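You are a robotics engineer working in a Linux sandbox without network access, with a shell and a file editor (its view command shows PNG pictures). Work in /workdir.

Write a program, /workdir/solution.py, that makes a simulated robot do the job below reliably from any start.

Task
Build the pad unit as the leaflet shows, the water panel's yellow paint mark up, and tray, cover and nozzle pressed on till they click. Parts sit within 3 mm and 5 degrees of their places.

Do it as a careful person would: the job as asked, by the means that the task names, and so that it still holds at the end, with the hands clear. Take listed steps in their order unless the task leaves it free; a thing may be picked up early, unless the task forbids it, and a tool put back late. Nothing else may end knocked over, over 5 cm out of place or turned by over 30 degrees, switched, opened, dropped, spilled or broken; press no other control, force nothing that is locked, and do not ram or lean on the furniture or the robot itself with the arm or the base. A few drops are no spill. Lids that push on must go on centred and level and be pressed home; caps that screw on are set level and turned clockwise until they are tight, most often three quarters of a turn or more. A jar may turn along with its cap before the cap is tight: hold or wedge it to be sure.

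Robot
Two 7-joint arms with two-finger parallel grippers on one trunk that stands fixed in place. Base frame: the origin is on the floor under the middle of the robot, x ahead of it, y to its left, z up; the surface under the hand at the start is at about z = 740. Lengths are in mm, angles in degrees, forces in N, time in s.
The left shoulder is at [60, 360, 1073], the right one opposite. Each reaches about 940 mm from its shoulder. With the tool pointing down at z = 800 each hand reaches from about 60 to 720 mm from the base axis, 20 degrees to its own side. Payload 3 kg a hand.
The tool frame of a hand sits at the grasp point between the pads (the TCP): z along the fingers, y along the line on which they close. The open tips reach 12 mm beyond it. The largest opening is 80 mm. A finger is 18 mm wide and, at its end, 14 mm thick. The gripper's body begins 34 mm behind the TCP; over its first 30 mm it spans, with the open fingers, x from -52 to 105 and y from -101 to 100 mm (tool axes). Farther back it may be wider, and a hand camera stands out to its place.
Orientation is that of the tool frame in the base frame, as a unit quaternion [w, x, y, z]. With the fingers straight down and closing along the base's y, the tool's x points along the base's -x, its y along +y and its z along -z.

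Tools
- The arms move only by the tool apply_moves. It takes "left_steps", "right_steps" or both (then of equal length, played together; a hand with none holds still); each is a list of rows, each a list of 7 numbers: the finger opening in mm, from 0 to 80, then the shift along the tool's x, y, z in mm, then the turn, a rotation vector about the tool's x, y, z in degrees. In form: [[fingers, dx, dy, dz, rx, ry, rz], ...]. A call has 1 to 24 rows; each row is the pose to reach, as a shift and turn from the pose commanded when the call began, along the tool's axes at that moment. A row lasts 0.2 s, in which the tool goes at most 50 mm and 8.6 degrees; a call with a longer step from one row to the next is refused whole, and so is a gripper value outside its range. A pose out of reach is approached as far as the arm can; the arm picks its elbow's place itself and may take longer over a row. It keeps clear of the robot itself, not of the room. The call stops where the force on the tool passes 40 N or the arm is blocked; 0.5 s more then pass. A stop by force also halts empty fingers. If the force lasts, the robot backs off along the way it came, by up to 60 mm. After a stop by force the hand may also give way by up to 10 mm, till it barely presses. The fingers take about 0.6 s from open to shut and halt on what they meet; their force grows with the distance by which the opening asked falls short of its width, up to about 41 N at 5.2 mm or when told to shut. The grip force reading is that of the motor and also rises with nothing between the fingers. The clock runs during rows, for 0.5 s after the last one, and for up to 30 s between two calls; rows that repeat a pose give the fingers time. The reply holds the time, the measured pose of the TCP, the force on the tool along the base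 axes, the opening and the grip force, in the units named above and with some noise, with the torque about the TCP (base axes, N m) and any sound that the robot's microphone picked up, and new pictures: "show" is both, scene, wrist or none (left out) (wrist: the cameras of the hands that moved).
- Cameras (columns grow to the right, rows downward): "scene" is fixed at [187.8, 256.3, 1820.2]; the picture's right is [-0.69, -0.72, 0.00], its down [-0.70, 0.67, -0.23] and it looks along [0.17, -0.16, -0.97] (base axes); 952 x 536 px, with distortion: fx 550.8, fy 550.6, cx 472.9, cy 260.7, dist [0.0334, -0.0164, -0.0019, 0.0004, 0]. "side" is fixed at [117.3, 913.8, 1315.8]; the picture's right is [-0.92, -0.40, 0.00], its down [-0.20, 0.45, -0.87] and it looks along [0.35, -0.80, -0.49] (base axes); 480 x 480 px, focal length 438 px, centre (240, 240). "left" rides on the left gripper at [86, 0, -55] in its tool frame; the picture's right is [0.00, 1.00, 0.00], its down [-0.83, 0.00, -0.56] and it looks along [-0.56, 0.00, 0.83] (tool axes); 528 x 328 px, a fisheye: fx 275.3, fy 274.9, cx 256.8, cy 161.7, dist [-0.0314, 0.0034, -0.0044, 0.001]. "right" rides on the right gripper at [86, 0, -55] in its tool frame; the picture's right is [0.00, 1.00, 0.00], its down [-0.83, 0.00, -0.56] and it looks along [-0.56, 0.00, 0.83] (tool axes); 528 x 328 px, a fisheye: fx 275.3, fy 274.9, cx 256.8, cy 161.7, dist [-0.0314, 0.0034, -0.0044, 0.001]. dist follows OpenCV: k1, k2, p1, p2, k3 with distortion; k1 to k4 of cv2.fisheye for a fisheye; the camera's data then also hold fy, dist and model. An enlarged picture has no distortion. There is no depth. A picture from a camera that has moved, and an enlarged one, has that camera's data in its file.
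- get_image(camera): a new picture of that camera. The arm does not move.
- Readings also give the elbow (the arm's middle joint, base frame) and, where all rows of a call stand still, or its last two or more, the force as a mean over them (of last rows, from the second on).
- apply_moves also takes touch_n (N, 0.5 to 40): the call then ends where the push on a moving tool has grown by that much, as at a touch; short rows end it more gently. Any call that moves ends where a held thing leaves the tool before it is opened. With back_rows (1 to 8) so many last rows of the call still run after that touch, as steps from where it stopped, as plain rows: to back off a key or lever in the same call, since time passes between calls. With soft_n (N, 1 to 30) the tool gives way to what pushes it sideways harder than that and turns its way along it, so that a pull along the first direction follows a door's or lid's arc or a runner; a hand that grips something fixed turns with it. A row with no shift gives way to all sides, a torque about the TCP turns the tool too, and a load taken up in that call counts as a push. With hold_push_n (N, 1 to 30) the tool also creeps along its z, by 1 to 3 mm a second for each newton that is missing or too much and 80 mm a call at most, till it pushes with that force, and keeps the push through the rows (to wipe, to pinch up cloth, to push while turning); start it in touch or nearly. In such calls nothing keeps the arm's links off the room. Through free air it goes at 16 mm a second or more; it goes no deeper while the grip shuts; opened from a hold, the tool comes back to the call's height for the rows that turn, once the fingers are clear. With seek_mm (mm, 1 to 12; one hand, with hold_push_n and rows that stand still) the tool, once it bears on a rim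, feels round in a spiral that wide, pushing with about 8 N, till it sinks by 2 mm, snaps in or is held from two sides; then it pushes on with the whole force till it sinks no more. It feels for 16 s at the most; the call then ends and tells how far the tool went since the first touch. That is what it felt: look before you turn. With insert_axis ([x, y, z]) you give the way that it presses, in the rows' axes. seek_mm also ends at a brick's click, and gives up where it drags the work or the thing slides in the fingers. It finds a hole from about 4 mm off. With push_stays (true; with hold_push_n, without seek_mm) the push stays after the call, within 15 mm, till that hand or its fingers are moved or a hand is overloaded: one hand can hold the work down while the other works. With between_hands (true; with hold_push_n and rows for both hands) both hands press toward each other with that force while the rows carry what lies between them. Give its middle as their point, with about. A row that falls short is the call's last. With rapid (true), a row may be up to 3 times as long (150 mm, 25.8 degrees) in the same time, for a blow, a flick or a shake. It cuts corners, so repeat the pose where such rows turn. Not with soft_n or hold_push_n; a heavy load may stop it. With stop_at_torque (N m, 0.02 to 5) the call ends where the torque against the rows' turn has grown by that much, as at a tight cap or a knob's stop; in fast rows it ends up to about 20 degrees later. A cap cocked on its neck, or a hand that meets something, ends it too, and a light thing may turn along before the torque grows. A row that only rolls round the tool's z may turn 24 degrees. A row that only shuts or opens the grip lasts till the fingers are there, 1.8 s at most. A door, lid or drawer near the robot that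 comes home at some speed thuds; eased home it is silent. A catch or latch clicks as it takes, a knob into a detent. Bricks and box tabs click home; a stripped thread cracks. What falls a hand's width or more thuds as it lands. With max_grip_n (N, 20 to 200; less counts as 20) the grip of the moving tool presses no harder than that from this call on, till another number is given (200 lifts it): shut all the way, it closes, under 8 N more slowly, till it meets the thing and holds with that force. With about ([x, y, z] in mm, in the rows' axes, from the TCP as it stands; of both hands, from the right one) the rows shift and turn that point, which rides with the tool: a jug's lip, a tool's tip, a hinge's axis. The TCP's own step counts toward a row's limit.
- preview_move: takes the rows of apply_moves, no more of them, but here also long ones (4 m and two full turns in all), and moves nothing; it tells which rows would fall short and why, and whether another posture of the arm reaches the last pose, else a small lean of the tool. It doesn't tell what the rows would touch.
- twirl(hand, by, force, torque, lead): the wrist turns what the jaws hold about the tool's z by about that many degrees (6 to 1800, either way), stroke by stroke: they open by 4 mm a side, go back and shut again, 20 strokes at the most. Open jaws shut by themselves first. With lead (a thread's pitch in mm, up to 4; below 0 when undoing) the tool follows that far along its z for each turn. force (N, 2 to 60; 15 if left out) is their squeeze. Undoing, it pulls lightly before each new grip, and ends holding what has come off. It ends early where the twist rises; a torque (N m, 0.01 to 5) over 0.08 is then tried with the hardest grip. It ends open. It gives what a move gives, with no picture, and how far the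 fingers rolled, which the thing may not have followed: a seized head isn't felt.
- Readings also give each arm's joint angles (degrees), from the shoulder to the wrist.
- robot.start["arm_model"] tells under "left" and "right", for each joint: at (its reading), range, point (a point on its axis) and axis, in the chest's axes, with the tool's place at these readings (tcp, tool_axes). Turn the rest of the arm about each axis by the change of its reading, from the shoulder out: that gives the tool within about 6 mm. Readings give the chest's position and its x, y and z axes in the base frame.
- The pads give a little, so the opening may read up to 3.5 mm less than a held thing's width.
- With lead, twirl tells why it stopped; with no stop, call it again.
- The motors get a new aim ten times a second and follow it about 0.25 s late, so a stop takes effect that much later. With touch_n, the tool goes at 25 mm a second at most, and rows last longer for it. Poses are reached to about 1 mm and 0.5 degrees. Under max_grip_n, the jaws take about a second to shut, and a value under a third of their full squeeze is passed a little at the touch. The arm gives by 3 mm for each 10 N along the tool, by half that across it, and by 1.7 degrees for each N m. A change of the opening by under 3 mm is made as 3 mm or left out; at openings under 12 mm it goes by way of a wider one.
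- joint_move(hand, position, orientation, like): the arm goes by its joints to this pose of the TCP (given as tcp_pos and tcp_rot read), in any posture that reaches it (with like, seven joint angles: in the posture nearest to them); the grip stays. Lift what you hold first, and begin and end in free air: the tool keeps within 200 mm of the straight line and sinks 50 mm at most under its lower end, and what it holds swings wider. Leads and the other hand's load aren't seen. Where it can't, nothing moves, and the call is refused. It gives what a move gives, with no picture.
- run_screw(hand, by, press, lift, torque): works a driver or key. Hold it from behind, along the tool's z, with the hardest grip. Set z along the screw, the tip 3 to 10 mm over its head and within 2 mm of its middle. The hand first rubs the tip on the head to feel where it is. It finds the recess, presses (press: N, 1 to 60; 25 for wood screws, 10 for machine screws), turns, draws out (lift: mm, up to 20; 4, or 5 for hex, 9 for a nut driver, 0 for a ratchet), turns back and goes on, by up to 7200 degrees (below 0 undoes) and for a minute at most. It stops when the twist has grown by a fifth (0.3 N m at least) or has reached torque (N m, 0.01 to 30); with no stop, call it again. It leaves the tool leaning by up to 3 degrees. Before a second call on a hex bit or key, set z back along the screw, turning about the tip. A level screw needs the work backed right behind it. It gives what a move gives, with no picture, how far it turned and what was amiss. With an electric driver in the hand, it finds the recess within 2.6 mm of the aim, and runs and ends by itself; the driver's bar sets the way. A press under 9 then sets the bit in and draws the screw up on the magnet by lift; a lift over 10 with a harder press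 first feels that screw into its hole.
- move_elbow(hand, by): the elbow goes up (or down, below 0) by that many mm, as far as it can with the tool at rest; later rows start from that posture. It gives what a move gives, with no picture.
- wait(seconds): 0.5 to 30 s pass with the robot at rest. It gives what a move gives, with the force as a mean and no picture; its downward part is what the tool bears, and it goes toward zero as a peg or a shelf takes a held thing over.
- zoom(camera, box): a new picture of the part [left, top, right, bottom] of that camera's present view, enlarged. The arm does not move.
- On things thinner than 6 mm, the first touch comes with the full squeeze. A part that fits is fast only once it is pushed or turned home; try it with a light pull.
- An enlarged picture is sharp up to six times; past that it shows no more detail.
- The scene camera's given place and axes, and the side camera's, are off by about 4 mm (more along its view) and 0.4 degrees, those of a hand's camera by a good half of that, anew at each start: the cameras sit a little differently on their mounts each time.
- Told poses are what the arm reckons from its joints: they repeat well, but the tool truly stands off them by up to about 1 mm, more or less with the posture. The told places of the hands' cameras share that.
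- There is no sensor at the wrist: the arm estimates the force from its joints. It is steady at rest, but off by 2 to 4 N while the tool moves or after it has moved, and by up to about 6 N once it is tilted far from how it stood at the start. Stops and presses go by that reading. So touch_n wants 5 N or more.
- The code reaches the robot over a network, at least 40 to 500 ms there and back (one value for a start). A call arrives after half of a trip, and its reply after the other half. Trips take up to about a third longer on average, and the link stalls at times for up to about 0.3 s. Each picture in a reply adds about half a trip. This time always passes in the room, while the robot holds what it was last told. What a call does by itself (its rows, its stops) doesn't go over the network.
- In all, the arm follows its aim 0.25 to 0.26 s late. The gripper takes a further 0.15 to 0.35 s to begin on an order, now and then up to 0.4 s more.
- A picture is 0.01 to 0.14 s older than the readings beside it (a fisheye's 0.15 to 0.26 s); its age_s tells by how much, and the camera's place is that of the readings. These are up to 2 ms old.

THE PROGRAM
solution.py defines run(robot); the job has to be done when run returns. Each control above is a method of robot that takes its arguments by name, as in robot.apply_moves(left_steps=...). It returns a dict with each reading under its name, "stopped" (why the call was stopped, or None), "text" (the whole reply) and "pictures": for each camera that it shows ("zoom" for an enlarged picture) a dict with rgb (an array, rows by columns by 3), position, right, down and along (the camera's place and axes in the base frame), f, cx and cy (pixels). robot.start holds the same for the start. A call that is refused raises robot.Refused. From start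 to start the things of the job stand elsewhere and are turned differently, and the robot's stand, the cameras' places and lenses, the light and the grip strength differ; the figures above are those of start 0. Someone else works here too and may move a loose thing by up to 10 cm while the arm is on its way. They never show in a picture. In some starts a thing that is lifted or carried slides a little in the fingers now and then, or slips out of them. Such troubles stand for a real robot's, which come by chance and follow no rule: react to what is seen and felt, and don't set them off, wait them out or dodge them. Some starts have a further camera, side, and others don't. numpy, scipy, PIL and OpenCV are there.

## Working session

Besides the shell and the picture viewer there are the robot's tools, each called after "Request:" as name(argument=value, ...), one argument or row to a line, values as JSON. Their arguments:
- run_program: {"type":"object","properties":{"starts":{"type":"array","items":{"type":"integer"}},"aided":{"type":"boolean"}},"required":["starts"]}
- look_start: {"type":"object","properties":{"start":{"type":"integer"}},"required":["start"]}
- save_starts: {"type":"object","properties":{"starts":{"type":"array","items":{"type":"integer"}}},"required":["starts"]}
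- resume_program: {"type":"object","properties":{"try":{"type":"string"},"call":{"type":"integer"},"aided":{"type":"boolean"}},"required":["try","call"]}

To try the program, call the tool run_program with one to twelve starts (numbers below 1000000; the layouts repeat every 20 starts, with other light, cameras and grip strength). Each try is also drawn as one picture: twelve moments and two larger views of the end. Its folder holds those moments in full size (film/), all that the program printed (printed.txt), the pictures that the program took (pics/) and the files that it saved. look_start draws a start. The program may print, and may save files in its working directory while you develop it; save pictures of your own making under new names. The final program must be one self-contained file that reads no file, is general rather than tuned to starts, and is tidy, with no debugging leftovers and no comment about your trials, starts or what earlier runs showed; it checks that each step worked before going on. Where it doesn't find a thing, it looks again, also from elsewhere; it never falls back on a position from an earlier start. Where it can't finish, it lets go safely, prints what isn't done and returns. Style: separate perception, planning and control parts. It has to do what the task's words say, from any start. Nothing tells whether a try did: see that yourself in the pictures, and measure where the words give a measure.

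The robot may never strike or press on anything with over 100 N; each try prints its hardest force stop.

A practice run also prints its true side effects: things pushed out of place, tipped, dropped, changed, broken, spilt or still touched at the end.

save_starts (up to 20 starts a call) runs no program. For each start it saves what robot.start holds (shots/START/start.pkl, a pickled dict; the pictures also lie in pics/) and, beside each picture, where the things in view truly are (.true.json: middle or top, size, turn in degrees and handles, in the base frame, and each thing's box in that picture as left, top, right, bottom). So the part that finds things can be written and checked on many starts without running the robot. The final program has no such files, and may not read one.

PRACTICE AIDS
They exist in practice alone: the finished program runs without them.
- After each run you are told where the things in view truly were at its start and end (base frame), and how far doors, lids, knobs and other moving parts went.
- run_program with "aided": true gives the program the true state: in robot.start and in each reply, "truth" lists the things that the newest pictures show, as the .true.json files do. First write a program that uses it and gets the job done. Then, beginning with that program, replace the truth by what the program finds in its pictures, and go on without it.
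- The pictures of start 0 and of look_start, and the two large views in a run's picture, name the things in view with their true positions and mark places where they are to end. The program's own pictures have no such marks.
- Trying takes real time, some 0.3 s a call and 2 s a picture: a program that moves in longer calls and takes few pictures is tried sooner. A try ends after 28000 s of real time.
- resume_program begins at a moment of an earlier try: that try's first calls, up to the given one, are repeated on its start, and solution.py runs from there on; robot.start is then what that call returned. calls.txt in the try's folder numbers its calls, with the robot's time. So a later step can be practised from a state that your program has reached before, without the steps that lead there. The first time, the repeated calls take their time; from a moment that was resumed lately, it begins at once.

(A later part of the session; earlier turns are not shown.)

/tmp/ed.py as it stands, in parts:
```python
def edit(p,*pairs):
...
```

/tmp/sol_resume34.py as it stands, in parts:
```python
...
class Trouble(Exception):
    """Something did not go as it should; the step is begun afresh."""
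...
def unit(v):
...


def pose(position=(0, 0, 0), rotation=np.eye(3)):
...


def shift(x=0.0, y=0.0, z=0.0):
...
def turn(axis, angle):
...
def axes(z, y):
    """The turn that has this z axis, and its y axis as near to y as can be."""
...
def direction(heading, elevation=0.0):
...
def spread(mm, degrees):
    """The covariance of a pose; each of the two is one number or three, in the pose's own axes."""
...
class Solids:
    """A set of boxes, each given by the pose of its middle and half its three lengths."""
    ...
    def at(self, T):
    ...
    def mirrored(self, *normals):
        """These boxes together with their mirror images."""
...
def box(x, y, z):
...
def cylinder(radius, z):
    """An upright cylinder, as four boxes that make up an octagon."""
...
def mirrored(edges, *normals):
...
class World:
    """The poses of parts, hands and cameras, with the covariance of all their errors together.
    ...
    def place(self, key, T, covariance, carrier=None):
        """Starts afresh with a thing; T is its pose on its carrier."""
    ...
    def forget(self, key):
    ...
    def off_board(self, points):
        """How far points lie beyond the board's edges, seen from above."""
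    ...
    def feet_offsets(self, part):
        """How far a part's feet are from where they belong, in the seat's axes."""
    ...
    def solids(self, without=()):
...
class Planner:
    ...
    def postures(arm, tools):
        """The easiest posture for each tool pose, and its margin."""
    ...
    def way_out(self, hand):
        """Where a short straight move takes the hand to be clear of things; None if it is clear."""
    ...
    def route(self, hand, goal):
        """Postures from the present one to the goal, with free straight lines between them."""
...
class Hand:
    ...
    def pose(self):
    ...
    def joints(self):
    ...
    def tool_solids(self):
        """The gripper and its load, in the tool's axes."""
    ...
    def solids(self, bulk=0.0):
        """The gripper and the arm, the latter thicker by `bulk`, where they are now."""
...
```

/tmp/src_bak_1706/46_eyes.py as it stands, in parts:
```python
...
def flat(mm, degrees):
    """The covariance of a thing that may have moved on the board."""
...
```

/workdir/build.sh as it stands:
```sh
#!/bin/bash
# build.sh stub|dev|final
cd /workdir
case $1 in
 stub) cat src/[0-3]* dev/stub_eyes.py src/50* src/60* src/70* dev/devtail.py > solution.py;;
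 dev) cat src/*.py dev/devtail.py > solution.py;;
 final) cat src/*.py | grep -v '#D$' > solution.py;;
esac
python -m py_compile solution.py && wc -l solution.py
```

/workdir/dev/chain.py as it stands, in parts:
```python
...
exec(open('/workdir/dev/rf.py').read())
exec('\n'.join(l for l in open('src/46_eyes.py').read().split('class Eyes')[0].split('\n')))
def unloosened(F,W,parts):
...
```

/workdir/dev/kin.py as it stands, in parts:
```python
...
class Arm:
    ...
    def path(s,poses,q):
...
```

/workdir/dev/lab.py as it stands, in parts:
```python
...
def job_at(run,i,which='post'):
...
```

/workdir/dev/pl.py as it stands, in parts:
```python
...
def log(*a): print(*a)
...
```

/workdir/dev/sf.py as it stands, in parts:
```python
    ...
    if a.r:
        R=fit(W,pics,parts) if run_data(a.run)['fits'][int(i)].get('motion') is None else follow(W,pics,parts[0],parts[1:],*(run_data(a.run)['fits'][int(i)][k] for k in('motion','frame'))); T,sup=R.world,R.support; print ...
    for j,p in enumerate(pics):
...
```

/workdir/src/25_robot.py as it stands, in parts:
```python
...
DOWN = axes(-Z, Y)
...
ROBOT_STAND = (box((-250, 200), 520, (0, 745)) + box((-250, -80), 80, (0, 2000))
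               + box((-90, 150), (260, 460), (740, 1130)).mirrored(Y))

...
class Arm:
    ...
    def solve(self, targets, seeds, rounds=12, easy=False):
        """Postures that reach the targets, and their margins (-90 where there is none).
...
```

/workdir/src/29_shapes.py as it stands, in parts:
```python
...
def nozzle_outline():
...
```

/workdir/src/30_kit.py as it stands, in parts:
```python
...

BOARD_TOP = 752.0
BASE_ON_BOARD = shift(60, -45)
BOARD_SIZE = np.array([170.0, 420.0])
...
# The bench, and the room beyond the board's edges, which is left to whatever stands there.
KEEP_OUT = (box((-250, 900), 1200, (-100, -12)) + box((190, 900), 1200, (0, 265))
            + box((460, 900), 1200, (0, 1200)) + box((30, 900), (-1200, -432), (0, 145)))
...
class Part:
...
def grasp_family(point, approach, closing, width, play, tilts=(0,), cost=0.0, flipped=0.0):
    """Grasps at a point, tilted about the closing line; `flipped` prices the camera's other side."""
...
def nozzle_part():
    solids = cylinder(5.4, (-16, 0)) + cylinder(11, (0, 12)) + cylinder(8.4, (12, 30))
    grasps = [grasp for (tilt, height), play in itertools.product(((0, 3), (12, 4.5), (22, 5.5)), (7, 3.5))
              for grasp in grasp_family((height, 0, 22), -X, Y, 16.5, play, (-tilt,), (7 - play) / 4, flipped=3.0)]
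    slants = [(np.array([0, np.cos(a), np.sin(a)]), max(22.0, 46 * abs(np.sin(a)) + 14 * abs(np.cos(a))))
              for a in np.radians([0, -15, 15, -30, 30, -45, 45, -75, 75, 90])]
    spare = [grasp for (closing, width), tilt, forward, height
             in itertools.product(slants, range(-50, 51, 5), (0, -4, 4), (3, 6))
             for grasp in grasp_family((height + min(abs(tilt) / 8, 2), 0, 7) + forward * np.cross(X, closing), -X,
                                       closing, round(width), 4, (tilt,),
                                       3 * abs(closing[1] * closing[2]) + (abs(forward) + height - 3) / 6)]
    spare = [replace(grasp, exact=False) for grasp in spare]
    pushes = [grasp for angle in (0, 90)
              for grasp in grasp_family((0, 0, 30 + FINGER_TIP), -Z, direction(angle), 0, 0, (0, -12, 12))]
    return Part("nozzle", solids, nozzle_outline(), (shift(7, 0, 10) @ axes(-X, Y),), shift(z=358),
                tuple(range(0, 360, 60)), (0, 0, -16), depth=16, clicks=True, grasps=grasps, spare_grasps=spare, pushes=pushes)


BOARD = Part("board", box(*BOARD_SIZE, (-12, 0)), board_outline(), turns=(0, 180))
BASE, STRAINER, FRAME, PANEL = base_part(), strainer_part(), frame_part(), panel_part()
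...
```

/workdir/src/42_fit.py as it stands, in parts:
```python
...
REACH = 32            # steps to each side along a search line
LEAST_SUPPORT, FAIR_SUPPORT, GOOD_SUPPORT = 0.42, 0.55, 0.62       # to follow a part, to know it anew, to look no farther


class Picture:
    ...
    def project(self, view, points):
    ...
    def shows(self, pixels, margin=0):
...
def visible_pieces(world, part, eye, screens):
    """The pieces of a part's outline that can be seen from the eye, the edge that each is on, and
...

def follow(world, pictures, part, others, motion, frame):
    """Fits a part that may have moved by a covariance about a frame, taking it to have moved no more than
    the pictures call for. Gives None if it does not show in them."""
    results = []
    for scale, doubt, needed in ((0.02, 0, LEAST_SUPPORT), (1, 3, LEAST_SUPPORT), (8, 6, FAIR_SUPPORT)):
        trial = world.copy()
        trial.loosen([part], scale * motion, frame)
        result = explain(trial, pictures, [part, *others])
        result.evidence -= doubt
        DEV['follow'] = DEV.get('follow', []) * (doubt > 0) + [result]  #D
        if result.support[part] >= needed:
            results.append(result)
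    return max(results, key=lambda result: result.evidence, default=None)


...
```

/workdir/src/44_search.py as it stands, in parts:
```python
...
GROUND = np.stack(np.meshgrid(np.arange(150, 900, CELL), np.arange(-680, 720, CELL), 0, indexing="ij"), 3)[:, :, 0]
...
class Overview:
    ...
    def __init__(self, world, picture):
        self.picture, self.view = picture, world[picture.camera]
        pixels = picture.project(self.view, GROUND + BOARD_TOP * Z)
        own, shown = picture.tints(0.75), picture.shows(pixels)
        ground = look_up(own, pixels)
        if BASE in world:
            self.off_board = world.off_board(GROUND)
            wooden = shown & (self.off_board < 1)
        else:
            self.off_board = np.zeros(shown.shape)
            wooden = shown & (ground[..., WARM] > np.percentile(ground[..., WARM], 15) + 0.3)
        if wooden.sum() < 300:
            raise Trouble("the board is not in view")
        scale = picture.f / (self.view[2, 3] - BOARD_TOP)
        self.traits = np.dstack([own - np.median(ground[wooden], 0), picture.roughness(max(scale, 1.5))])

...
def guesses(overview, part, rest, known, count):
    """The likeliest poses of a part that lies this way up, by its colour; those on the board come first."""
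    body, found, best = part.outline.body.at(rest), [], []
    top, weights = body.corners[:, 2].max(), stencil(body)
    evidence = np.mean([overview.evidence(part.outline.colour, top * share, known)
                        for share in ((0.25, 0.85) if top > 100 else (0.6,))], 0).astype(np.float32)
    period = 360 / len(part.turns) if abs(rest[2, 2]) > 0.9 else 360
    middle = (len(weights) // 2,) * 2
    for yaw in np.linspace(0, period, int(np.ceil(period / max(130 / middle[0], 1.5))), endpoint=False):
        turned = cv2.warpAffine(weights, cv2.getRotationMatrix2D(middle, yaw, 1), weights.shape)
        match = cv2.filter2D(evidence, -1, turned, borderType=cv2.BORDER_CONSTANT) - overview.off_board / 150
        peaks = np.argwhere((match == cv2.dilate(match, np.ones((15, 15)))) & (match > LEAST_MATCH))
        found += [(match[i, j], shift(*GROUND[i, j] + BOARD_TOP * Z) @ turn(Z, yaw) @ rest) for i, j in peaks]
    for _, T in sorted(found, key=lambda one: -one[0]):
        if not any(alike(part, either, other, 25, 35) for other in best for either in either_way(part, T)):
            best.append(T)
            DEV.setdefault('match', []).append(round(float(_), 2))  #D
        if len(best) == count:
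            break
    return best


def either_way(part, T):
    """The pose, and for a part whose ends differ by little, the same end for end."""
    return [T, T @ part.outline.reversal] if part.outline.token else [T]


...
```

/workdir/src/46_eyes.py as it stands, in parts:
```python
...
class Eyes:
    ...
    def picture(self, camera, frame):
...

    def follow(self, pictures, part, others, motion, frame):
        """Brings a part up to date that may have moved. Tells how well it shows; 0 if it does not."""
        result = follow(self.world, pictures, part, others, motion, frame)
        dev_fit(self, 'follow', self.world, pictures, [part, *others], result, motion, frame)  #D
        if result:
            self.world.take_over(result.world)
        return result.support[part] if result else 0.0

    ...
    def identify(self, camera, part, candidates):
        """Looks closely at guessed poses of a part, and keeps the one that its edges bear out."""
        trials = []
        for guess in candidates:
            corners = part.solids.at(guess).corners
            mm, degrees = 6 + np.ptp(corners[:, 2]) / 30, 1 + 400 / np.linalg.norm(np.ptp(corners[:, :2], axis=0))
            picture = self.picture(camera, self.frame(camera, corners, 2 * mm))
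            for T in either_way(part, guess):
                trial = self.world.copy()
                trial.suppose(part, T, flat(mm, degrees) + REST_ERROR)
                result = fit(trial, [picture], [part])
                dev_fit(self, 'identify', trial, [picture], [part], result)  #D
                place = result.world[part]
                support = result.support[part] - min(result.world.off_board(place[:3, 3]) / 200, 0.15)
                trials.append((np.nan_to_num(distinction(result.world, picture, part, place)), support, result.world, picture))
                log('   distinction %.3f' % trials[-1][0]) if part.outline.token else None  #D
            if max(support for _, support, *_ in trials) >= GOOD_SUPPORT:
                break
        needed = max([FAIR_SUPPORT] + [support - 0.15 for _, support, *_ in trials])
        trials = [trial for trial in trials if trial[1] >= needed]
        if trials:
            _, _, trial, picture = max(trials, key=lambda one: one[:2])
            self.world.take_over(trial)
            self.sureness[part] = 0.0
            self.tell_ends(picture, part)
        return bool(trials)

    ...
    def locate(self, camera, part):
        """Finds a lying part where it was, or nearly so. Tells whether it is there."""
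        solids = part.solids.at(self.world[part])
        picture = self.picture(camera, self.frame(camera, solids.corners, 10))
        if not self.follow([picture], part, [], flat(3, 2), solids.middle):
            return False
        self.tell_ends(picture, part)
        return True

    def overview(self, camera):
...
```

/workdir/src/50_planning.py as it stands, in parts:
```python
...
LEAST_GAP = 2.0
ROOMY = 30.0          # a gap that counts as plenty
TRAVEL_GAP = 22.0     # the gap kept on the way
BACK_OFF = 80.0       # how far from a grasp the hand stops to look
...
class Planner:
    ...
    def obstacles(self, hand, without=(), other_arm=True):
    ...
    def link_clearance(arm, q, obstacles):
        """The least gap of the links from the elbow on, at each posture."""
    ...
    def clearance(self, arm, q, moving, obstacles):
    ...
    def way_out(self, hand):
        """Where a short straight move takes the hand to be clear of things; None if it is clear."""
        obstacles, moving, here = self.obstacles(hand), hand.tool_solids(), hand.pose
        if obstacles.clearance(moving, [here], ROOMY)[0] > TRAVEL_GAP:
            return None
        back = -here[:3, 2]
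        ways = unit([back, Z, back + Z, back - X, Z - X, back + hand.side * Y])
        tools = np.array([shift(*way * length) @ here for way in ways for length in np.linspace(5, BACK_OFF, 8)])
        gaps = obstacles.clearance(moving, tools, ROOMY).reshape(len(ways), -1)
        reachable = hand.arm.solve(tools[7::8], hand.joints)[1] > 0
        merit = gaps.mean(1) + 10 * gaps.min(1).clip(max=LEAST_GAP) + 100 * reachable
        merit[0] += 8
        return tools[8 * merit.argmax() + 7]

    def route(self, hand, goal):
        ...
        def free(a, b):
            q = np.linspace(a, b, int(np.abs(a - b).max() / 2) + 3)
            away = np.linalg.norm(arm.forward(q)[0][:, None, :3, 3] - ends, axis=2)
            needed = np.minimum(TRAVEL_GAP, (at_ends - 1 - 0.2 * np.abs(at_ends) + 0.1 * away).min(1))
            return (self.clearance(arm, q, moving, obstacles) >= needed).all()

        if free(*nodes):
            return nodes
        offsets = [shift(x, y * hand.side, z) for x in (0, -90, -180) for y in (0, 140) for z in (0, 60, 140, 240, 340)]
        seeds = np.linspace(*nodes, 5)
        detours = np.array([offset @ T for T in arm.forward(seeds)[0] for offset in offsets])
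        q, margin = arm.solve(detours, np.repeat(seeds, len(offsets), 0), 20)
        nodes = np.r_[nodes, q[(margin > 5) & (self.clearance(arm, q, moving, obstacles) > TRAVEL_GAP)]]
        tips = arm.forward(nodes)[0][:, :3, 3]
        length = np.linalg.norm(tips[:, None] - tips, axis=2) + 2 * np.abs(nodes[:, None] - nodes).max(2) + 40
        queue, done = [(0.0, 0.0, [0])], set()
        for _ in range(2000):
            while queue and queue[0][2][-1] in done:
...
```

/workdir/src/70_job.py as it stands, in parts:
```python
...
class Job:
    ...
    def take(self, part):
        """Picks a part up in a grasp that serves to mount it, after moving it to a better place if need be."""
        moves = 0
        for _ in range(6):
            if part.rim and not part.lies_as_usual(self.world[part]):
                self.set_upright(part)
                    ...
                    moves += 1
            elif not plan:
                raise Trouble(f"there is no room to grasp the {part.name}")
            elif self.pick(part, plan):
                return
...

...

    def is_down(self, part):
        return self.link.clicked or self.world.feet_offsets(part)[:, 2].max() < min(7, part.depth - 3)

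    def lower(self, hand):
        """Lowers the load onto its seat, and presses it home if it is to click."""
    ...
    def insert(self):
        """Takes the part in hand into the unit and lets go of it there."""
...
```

```bash
cd /workdir && cp -r src /tmp/src_bak_ctx8 && python - <<'EOF'
import sys
sys.path.insert(0,'dev')
from ed import edit
edit('src/25_robot.py',
("""               + box((-90, 150), (260, 460), (740, 1130)).mirrored(Y))""",
 """               + cylinder(100, (740, 1130)).at(shift(60, 360)).mirrored(Y))"""))
edit('src/50_planning.py',
("""        obstacles, moving, here = self.obstacles(hand), hand.tool_solids(), hand.pose
        if obstacles.clearance(moving, [here], ROOMY)[0] > TRAVEL_GAP:
            return None
        back = -here[:3, 2]
        ways = unit([back, Z, back + Z, back - X, Z - X, back + hand.side * Y])
        tools = np.array([shift(*way * length) @ here for way in ways for length in np.linspace(5, BACK_OFF, 8)])
        gaps = obstacles.clearance(moving, tools, ROOMY).reshape(len(ways), -1)
        reachable = hand.arm.solve(tools[7::8], hand.joints)[1] > 0
        merit = gaps.mean(1) + 10 * gaps.min(1).clip(max=LEAST_GAP) + 100 * reachable
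""","""        obstacles, moving, here = self.obstacles(hand), hand.tool_solids(), hand.pose
        if self.clearance(hand.arm, hand.joints[None], moving, obstacles)[0] > TRAVEL_GAP:
            return None
        back = -here[:3, 2]
        ways = unit([back, Z, back + Z, back - X, Z - X, Z + X, back + hand.side * Y])
        tools = np.array([shift(*way * length) @ here for way in ways for length in np.linspace(5, BACK_OFF, 8)])
        q, margin = hand.arm.solve(tools, hand.joints)
        gaps = np.reshape([obstacles.clearance(moving, tools, ROOMY),
                           self.link_clearance(hand.arm, q, obstacles).clip(max=ROOMY)], (2, len(ways), -1))
        merit = (gaps.mean(2) + 10 * gaps.min(2).clip(max=LEAST_GAP)).sum(0) + 100 * (margin[7::8] > 0)
"""),
("""        offsets = [shift(x, y * hand.side, z) for x in (0, -90, -180) for y in (0, 140) for z in (0, 60, 140, 240, 340)]
""","""        offsets = [shift(x, y * hand.side, z) for x, y in (*itertools.product((0, -90, -180), (0, 140)), (60, 0), (0, -70))
                   for z in (0, 60, 140, 240, 340)]
"""))
edit('src/30_kit.py',
("""BOARD_TOP = 752.0
""","""BOARD_TOP, BOARD_THICKNESS = 752.0, 12.0
"""),
("""KEEP_OUT = (box((-250, 900), 1200, (-100, -12)) +""","""KEEP_OUT = (box((-250, 900), 1200, (-100, -BOARD_THICKNESS)) +"""),
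("""box(*BOARD_SIZE, (-12, 0))""","""box(*BOARD_SIZE, (-BOARD_THICKNESS, 0))"""),
("""(7 - play) / 4, flipped=3.0)]
""","""(7 - play) / 4, flipped=3.0)]
    grasps += [grasp for angle in (0, 60, 120)
               for grasp in grasp_family((0, 0, 25), -Z, direction(angle), 16.5, 7, (0, -15, 15))]
"""),
("""    return Part("nozzle", solids, nozzle_outline(), (shift(7, 0, 10) @ axes(-X, Y),), shift(z=358),
                tuple(range(0, 360, 60)), (0, 0, -16), depth=16, clicks=True, grasps=grasps, spare_grasps=spare, pushes=pushes)
""","""    rests = (shift(7, 0, 10) @ axes(-X, Y), shift(z=16))
    return Part("nozzle", solids, nozzle_outline(), rests, shift(z=358), tuple(range(0, 360, 60)), (0, 0, -16),
                depth=16, clicks=True, grasps=grasps, spare_grasps=spare, pushes=pushes)
"""))
edit('src/44_search.py',
("""        found += [(match[i, j], shift(*GROUND[i, j] + BOARD_TOP * Z) @ turn(Z, yaw) @ rest) for i, j in peaks]
""","""        found += [(match[i, j], shift(*overview.surface[i, j]) @ turn(Z, yaw) @ rest) for i, j in peaks]
"""),
("""        scale = picture.f / (self.view[2, 3] - BOARD_TOP)
""","""        self.surface = GROUND + (BOARD_TOP - BOARD_THICKNESS * (self.off_board > 0))[..., None] * Z
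        scale = picture.f / (self.view[2, 3] - BOARD_TOP)
"""),
("""def either_way(part, T):""","""def share_in_view(world, picture, part):
    \"\"\"How much of a part's outline is in a picture and not hidden by other things.\"\"\"
    view, alone = world[picture.camera], World()
    alone.place(part, world[part], spread(0, 0))
    shown, whole = (visible_pieces(scene, part, view[:3, 3], screens)[0][:, 0]
                    for scene, screens in ((world, picture.screens), (alone, Solids())))
    return picture.shows(picture.project(view, shown)).sum() / len(whole)


def either_way(part, T):"""))
edit('src/46_eyes.py',
("""                support = result.support[part] - min(result.world.off_board(place[:3, 3]) / 200, 0.15)
""","""                support = (result.support[part] - result.world.off_board(place[:3, 3]) / 250
                           - max(0, 0.4 - share_in_view(result.world, picture, part)))
                log('   in view %.2f support %.2f' % (share_in_view(result.world, picture, part), support))  #D
"""),
("""            if max(support for _, support, *_ in trials) >= GOOD_SUPPORT:
""","""            if max(support for _, support, *_ in trials) >= SURE_SUPPORT:
"""),
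("""    def follow(self, pictures, part, others, motion, frame):
        \"\"\"Brings a part up to date that may have moved. Tells how well it shows; 0 if it does not.\"\"\"
        result = follow(self.world, pictures, part, others, motion, frame)
""","""    def follow(self, pictures, part, others, motion, frame, least=LEAST_SUPPORT):
        \"\"\"Brings a part up to date that may have moved. Tells how well it shows; 0 if it does not.\"\"\"
        result = follow(self.world, pictures, part, others, motion, frame, least)
"""),
("""        if not self.follow([picture], part, [], flat(3, 2), solids.middle):
""","""        if not self.follow([picture], part, [], flat(1.5, 1), solids.middle, FAIR_SUPPORT):
"""))
edit('src/42_fit.py',
("""LEAST_SUPPORT, FAIR_SUPPORT, GOOD_SUPPORT = 0.42, 0.55, 0.62       # to follow a part, to know it anew, to look no farther
""","""LEAST_SUPPORT = 0.42  # the share of a part's edges that must be found to follow it,
FAIR_SUPPORT = 0.55   # to know it anew,
GOOD_SUPPORT = 0.62   # to try no other match nearby,
SURE_SUPPORT = 0.7    # and to look for it nowhere else
"""),
("""def follow(world, pictures, part, others, motion, frame):""","""def follow(world, pictures, part, others, motion, frame, least):"""),
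("""((0.02, 0, LEAST_SUPPORT), (1, 3, LEAST_SUPPORT), (8, 6, FAIR_SUPPORT))""","""((0.02, 0, least), (1, 3, least), (8, 6, least + 0.13))"""))
edit('src/70_job.py',
("""            elif not plan:
                raise Trouble(f"there is no room to grasp the {part.name}")""","""            elif not plan:
                self.world.forget(part)
                raise Trouble(f"there is no room to grasp the {part.name}")"""),
("""    def is_down(self, part):
        return self.link.clicked or self.world.feet_offsets(part)[:, 2].max() < min(7, part.depth - 3)
""","""    def is_down(self, part):
        \"\"\"Tells whether a part is on its seat, or so near it that it only needs pressing home.\"\"\"
        return self.link.clicked or self.world.feet_offsets(part)[:, 2].max() < min(12 if part.clicks else 7, part.depth - 3)
"""))
EOF
sed -i "s/follow(W,pics,parts\[0\],parts\[1:\],\*(run_data(a.run)\['fits'\]\[int(i)\]\[k\] for k in('motion','frame')))/follow(W,pics,parts[0],parts[1:],*(run_data(a.run)['fits'][int(i)][k] for k in('motion','frame')),0.42)/" dev/sf.py
./build.sh dev; cat dev/pl.py | head -30; cat dev/resume.py; ls dev
```

```text
2372 solution.py
# perception lab
import sys,glob,pickle,json,os,time
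os.chdir('/workdir')
DEV={}
def log(*a): print(*a)
for f in sorted(glob.glob('src/*.py')):
    if os.path.basename(f)<'45': exec(compile(open(f).read(),f,'exec'))
np.set_printoptions(suppress=True,precision=2,linewidth=200)
PARTS={p.name:p for p in (BASE,*ORDER)}
NAMES={'drain strainer':STRAINER,'short pad frame':FRAME,'small water panel':PANEL,'black water tray':TRAY,'splash cover':COVER,'feed nozzle':NOZZLE,'drain base':BASE}
def truth_pose(part,t):
    x,y,z=t['centre']; R=turn(Z,t['yaw']+90)
    if part is BASE: return shift(x,y,752)@R
    if part is STRAINER: return shift(x,y,752)
    if part is PANEL: return shift(x,y,752)@part.rests[0]
    off=0
    return shift(x,y,752)@R@shift(off)@part.rests[0]
def start_truth(n):
    T={}
    for f in glob.glob(f'/workdir/shots/{n%20}/pics/*.true.json'):
        for t in json.load(open(f))['things']:
            if t['name'] in NAMES: T[NAMES[t['name']]]=truth_pose(NAMES[t['name']],t)
    return T
def cam_pose(c): return pose(c['position'],np.column_stack([c['right'],c['down'],c['along']]))
def grown(S,by): return Solids(S.poses,S.half+by)
def old_shots():
    "close-ups of start 7 with nothing moved"
    out=[]
    for f in sorted(glob.glob('runs/00[345]_start7/pics/*_zoom.png')):
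        c=json.load(open(f[:-4]+'.json')); c['rgb']=cv2.imread(f)[...,::-1].copy(); C=cam_pose(c)
# resume.py run fit [forget...] : appends to the dev build a hook that begins with the world of that logged fit
import sys,pickle,base64,zlib,numpy as np
run,i=sys.argv[1],int(sys.argv[2]); D=pickle.load(open(f'runs/{run}/dev.pkl','rb'))
S=pickle.load(open('shots/0/start.pkl','rb'))
import json,glob
lens={}
for cam in('scene','left','right'):
    p=S['pictures'][cam]; lens[cam]={k:(v if k!='rgb' else list(v.shape)) for k,v in p.items()}
def plain(x):
    if isinstance(x,np.ndarray): return x.tolist()
    if isinstance(x,dict): return {k:plain(v) for k,v in x.items()}
    if isinstance(x,(list,tuple)): return [plain(v) for v in x]
    if isinstance(x,slice): return [x.start,x.stop]
    if isinstance(x,np.generic): return x.item()
    return x
blob=base64.b64encode(zlib.compress(json.dumps(plain(dict(world=D['fits'][i]['post'],start={k:v for k,v in D['start'].items() if k!='truth'},lens=lens,forget=sys.argv[3:]))).encode())).decode()
open('solution.py','a').write('''

import json,zlib,base64
RES=json.loads(zlib.decompress(base64.b64decode("%s")))
def _link_init(self,robot,world):
    self.robot,self.world=robot,world; self.readings,self.postures={}, {}; self.at_rest=True; self.clicked=False
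    lens={k:dict(v,rgb=np.zeros(v['rgb'],np.uint8)) for k,v in RES['lens'].items()}
    self._take_in({**RES['start'],**robot.start,**robot.wait(seconds=0.5),'pictures':lens}); DEV['n']+=1
Link.__init__=_link_init
def _ready(job):
    P={p.name:p for p in (BASE,*ORDER)}; K=lambda k:P.get(k,k); d=RES['world']; W=job.world; told={k:v for k,v in W.local.items() if 'told' in str(k)}
    W.local={K(k):np.array(v) for k,v in d['local'].items()}; W.local.update(told); W.carrier={K(k):K(v) for k,v in d['carrier'].items()}; W.slot={K(k):slice(*v) for k,v in d['slot'].items()}
    W.covariance=np.array(d['covariance']); W.mounted=[K(k) for k in d['mounted']]
    for k in RES['forget']: W.forget(K(k))
    for h in job.hands: h.set_fingers(80)
    if 'dev_prepare' in globals(): dev_prepare(job)
Job.get_ready=_ready
_mount=Job.mount
Job.mount=lambda job,part: None if part in job.world.mounted else _mount(job,part)
''' % blob)
armov.py
calib.py
calls.py
chain.py
colstat.py
devtail.py
e1.py
e2.py
e3.py
e4.py
e5.py
e6.py
ed.py
f1.py
fake.py
k1.py
kin.py
lab.py
m1.py
m2.py
mont.py
p1.py
p2.py
p3.py
p4.py
pl.py
rect.py
rel.py
resume.py
rf.py
rp.py
second.py
sf.py
sheet.py
stub_eyes.py
t_dbg.py
t_links.py
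t_null.py
t_plan.py
t_tight.py
tomo.py
tomo2.py
tour.py
xlib.py
```

```bash
cd /workdir && ./build.sh dev && python dev/resume.py 028_start56 89 nozzle && sed -n 420,426p runs/028_start56/calls.txt
```

```text
2372 solution.py
420 602.1 s apply_moves
421 604.3 s joint_move
422 606.8 s joint_move
423 608.5 s apply_moves
424 611.0 s apply_moves
425 612.9 s joint_move
426 614.6 s joint_move
```

Request:
resume_program(
  try="028_start56",
  call=424,
  aided=true,
)

```text
start 56: the program ran to its end; ended at 703 s after 60 calls; force stops 0; side effects: none; picture: runs/029_start56/film.png
truly, at the start (base frame, mm): drain strainer middle [364.0, -120.0, 764.0], turned 161.0 degrees; short pad frame middle [429.0, 407.0, 780.0], turned -90.0 degrees; small water panel middle [430.0, -230.0, 878.0], turned -32.0 degrees; black water tray middle [330.0, 85.0, 777.0], turned -90.0 degrees; splash cover middle [455.0, 407.0, 765.0], turned 0.0 degrees; feed nozzle middle [457.0, -180.0, 762.0], turned 69.0 degrees; pad leaflet middle [766.0, 297.0, 873.0], turned -99.0 degrees; blue work t-shirt middle [658.0, -408.0, 788.0], its own corners (two of the hem, then the upper outer ends) [[649.0, -315.0, 749.0], [677.0, -418.0, 746.0], [528.0, -327.0, 756.0], [717.0, -339.0, 745.0]], the middle of its top edge [626.0, -517.0, 749.0], 12% lying open; white laundry tote middle [635.0, -416.0, 777.0], turned -180.0 degrees; drain base middle [490.0, 85.0, 804.0], turned -90.0 degrees; pad kit board middle [430.0, 130.0, 761.0], turned -90.0 degrees; red plug middle [524.0, 588.0, 747.0], turned -90.0 degrees
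truly, at the end (base frame, mm): drain strainer middle [490.0, 86.0, 770.0], turned -157.0 degrees; short pad frame middle [491.0, 86.0, 933.0], turned -90.0 degrees; small water panel middle [489.0, 87.0, 938.0], turned 90.0 degrees; black water tray middle [491.0, 86.0, 1065.0], turned -90.0 degrees; splash cover middle [491.0, 86.0, 1096.0], turned -90.0 degrees; feed nozzle middle [491.0, 86.0, 1117.0], turned 69.0 degrees
The pad unit is built.
```

```bash
cd /workdir && grep -v "views\|follow right\|follow left\|distinction" runs/029_start56/log.txt | cut -c1-200; cat > /tmp/a.py <<'EOF'
exec(open('dev/lab.py').read())
for run,i in (('028_start51',45),('028_start53',40),('028_start59',42)):
    job=job_at(run,i); L,R=job.hands; P=job.planner
    goal=P.postures(R.arm,(shift(400,-540,1200)@DOWN)[None])[0][0]
    t=time.time(); print(P.route(R,goal),time.time()-t); w=P.way_out(R); print(w if w is None else w[:3,3]-R.pose[:3,3])
EOF
OMP_NUM_THREADS=1 python /tmp/a.py
```

```text
  7   620 #0 identify s nozzle 0.34 d7.3/3.0 T-B[-117.7 -559.7   25. ] y48.0 t0
  7   620    in view 0.40 support 0.01
  7   620 #1 identify s nozzle 0.53 d5.0/3.4 T-B[-118.7 -550.2   25. ] y48.0 t0
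  7   620    in view 0.53 support 0.17
  8   620 #2 identify s nozzle 0.58 d8.2/5.4 T-B[-122.1 -557.1   25. ] y48.0 t0
  8   620    in view 0.53 support 0.26
  8   620 #3 identify s nozzle 0.45 d1.9/8.2 T-B[-116.6 -548.9   25. ] y48.0 t0
  8   620    in view 0.73 support 0.11
  9   620 #4 identify s nozzle 0.66 d1.3/0.9 T-B[-118.9 -553.7   25. ] y48.0 t0
  9   620    in view 0.21 support 0.11
  9   620 #5 identify s nozzle 0.53 d3.9/3.1 T-B[-121.3 -555.6   25. ] y48.0 t0
  9   620    in view 0.27 support 0.08
 10   620 #6 identify s nozzle 0.65 d2.7/16.0 T-B[-107.4 -534.2   12. ] y48.0 t0
 10   620    in view 0.50 support 0.39
 10   620 #7 identify s nozzle 0.54 d10.0/0.5 T-B[-119.  -532.1   12. ] y48.0 t0
 10   620    in view 0.35 support 0.24
 16   631 #8 identify r nozzle 0.72 d10.2/24.2 T-B[-0.1 -0.8 -0. ] y48.0 t0
 16   631    in view 0.93 support 0.72
 16   631 #9 identify r nozzle 0.64 d9.0/21.9 T-B[-0.2  0.7 -0. ] y48.0 t0
 16   631    in view 1.00 support 0.64
 16   631 plan nozzle ('right', '6.4', array([  0.,   0.,  25., -43., 160.,   6.]), 30.5, array([ 54.,  16.,   0., 134., -30.,  23.,  75.]), array([ 490.,   85., 1110.]))
 22   640 #10 follow 0.72:-5*,0.72:-9,0.75:-13 r nozzle 0.72 d0.2/0.2 T-B[-0.2 -0.7 -0.1] y48.0 t0
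 22   640 moved by 0.2
 27   650 #11 follow 0.77:-1*,0.77:-6,0.77:-11 r nozzle 0.77 d0.1/0.8 T-B[-0.2 -0.7 -0.1] y48.0 t0
 27   650 moved by 0.2
 29   654 grip right nozzle 15.6 39.5 [1.6 0.  2.7]
 33   659 #12 follow 0.79:-2*,0.74:-8,0.74:-14 r nozzle 0.79 d0.8/0.2 T-B[ 0.7 -0.  -0.4] y46.0 t0
 38   666 #13 follow 0.63:14*,0.74:10,0.78:3 r nozzle 0.63 d1.3/0.3 T-B[-0.4  0.   0.2] y70.0 t0; cover 0.80 d0.2/0.1 T-B[-0.   0.1  0.3] y-90.0 t0; tray 0.77 d0.1/0.0 T-B[ 0.1 -0.   0.3] y-90.0 t0
 43   671 #14 follow 0.72:51*,0.77:43,0.86:36 lr nozzle 0.72 d0.1/0.2 T-B[ 0.5 -0.2  0.7] y70.0 t0; cover 0.83 d0.2/0.1 T-B[-0.1 -0.2  0.4] y-90.0 t0; tray 0.84 d0.2/0.1 T-B[ 0.  -0.3  0.3] y-90.0 t0
 43   671   > nozzle off [ 0.3  0.  49.2  0.4 -0.3  0.3] doubt [0.21 0.25 0.18] ('slid', array([ 0.8, -0.2,  0.7, -0.5, -0.2, -0.1]))
 47   676 #15 follow 0.83:46*,0.85:38,0.82:30 lr nozzle 0.83 d0.2/0.3 T-B[ 0.5  0.5 -0.1] y70.0 t0; cover 0.81 d0.1/0.0 T-B[-0.  -0.3  0.4] y-90.0 t0; tray 0.81 d0.1/0.0 T-B[ 0.  -0.3  0.3] y-90.0 t0
 47   676   > nozzle off [ 0.4  0.3 21.   0.3  0.1  0.5] doubt [0.18 0.24 0.17] ('slid', array([ 1. , -0.3,  0.6, -0.6, -0.3, -0.2]))
 48   681 down [0.2 0.1 4.8] False [0.6 0.5 0.5]
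 49   686 TEXT ['heard: snap']
 49   686 press [ 0.7  0.3 -1. ] True [0.4 0.  0.7]
 54   692 #16 follow 0.72:41*,0.73:34,0.77:30 lr nozzle 0.72 d0.3/0.5 T-B[0.5 0.4 1.1] y69.0 t1; cover 0.83 d0.1/0.1 T-B[0.9 0.6 0.4] y-90.0 t0; tray 0.89 d0.1/0.0 T-B[1.  0.6 0.3] y-90.0 t0
 54   692   > FINAL True nozzle off [ 0.5  0.3 -1.3  0.3 -0.7  0.3] doubt [0.2  0.29 0.18]
 59   703 cpu 6.908263017
 59   703 END base [490.  86. 804.] strainer [  0.   0. -34.] frame [  1.   0. 129.] panel [ -1.   1. 134.] tray [  1.   0. 261.] cover [  1.   0. 292.] nozzle [  1.   0. 313.]
[[  49.9    8.9   10.8  166.  -118.2   89.4   -5.1]
 [  51.8    0.6   14.1  159.8 -111.7   83.1  -17.9]
 [  37.6  -50.7   12.8  162.3  -75.4   92.1  -54.5]
 [ -27.8  -31.7   -0.1  130.6   -0.    81.   -27.9]] 0.5338156223297119
None
[[  48.8    9.4   11.7  166.  -118.6   89.7   -4.8]
 [  50.7    0.9   15.1  159.9 -112.    83.1  -17.5]
 [  36.9  -50.9   13.2  162.7  -75.6   91.5  -54.6]
 [ -27.8  -31.6   -0.1  130.6   -0.    81.   -27.8]] 0.5108017921447754
None
[[  49.     9.3   11.4  165.7 -118.4   89.2   -5.1]
 [  43.4  -65.3   19.7  156.5  -68.6  102.6  -73.6]
 [ -27.9  -31.6   -0.1  130.6   -0.    81.   -27.9]] 0.7494199275970459
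None
```

```bash
cd /workdir && ./build.sh dev
```

```text
2372 solution.py
```

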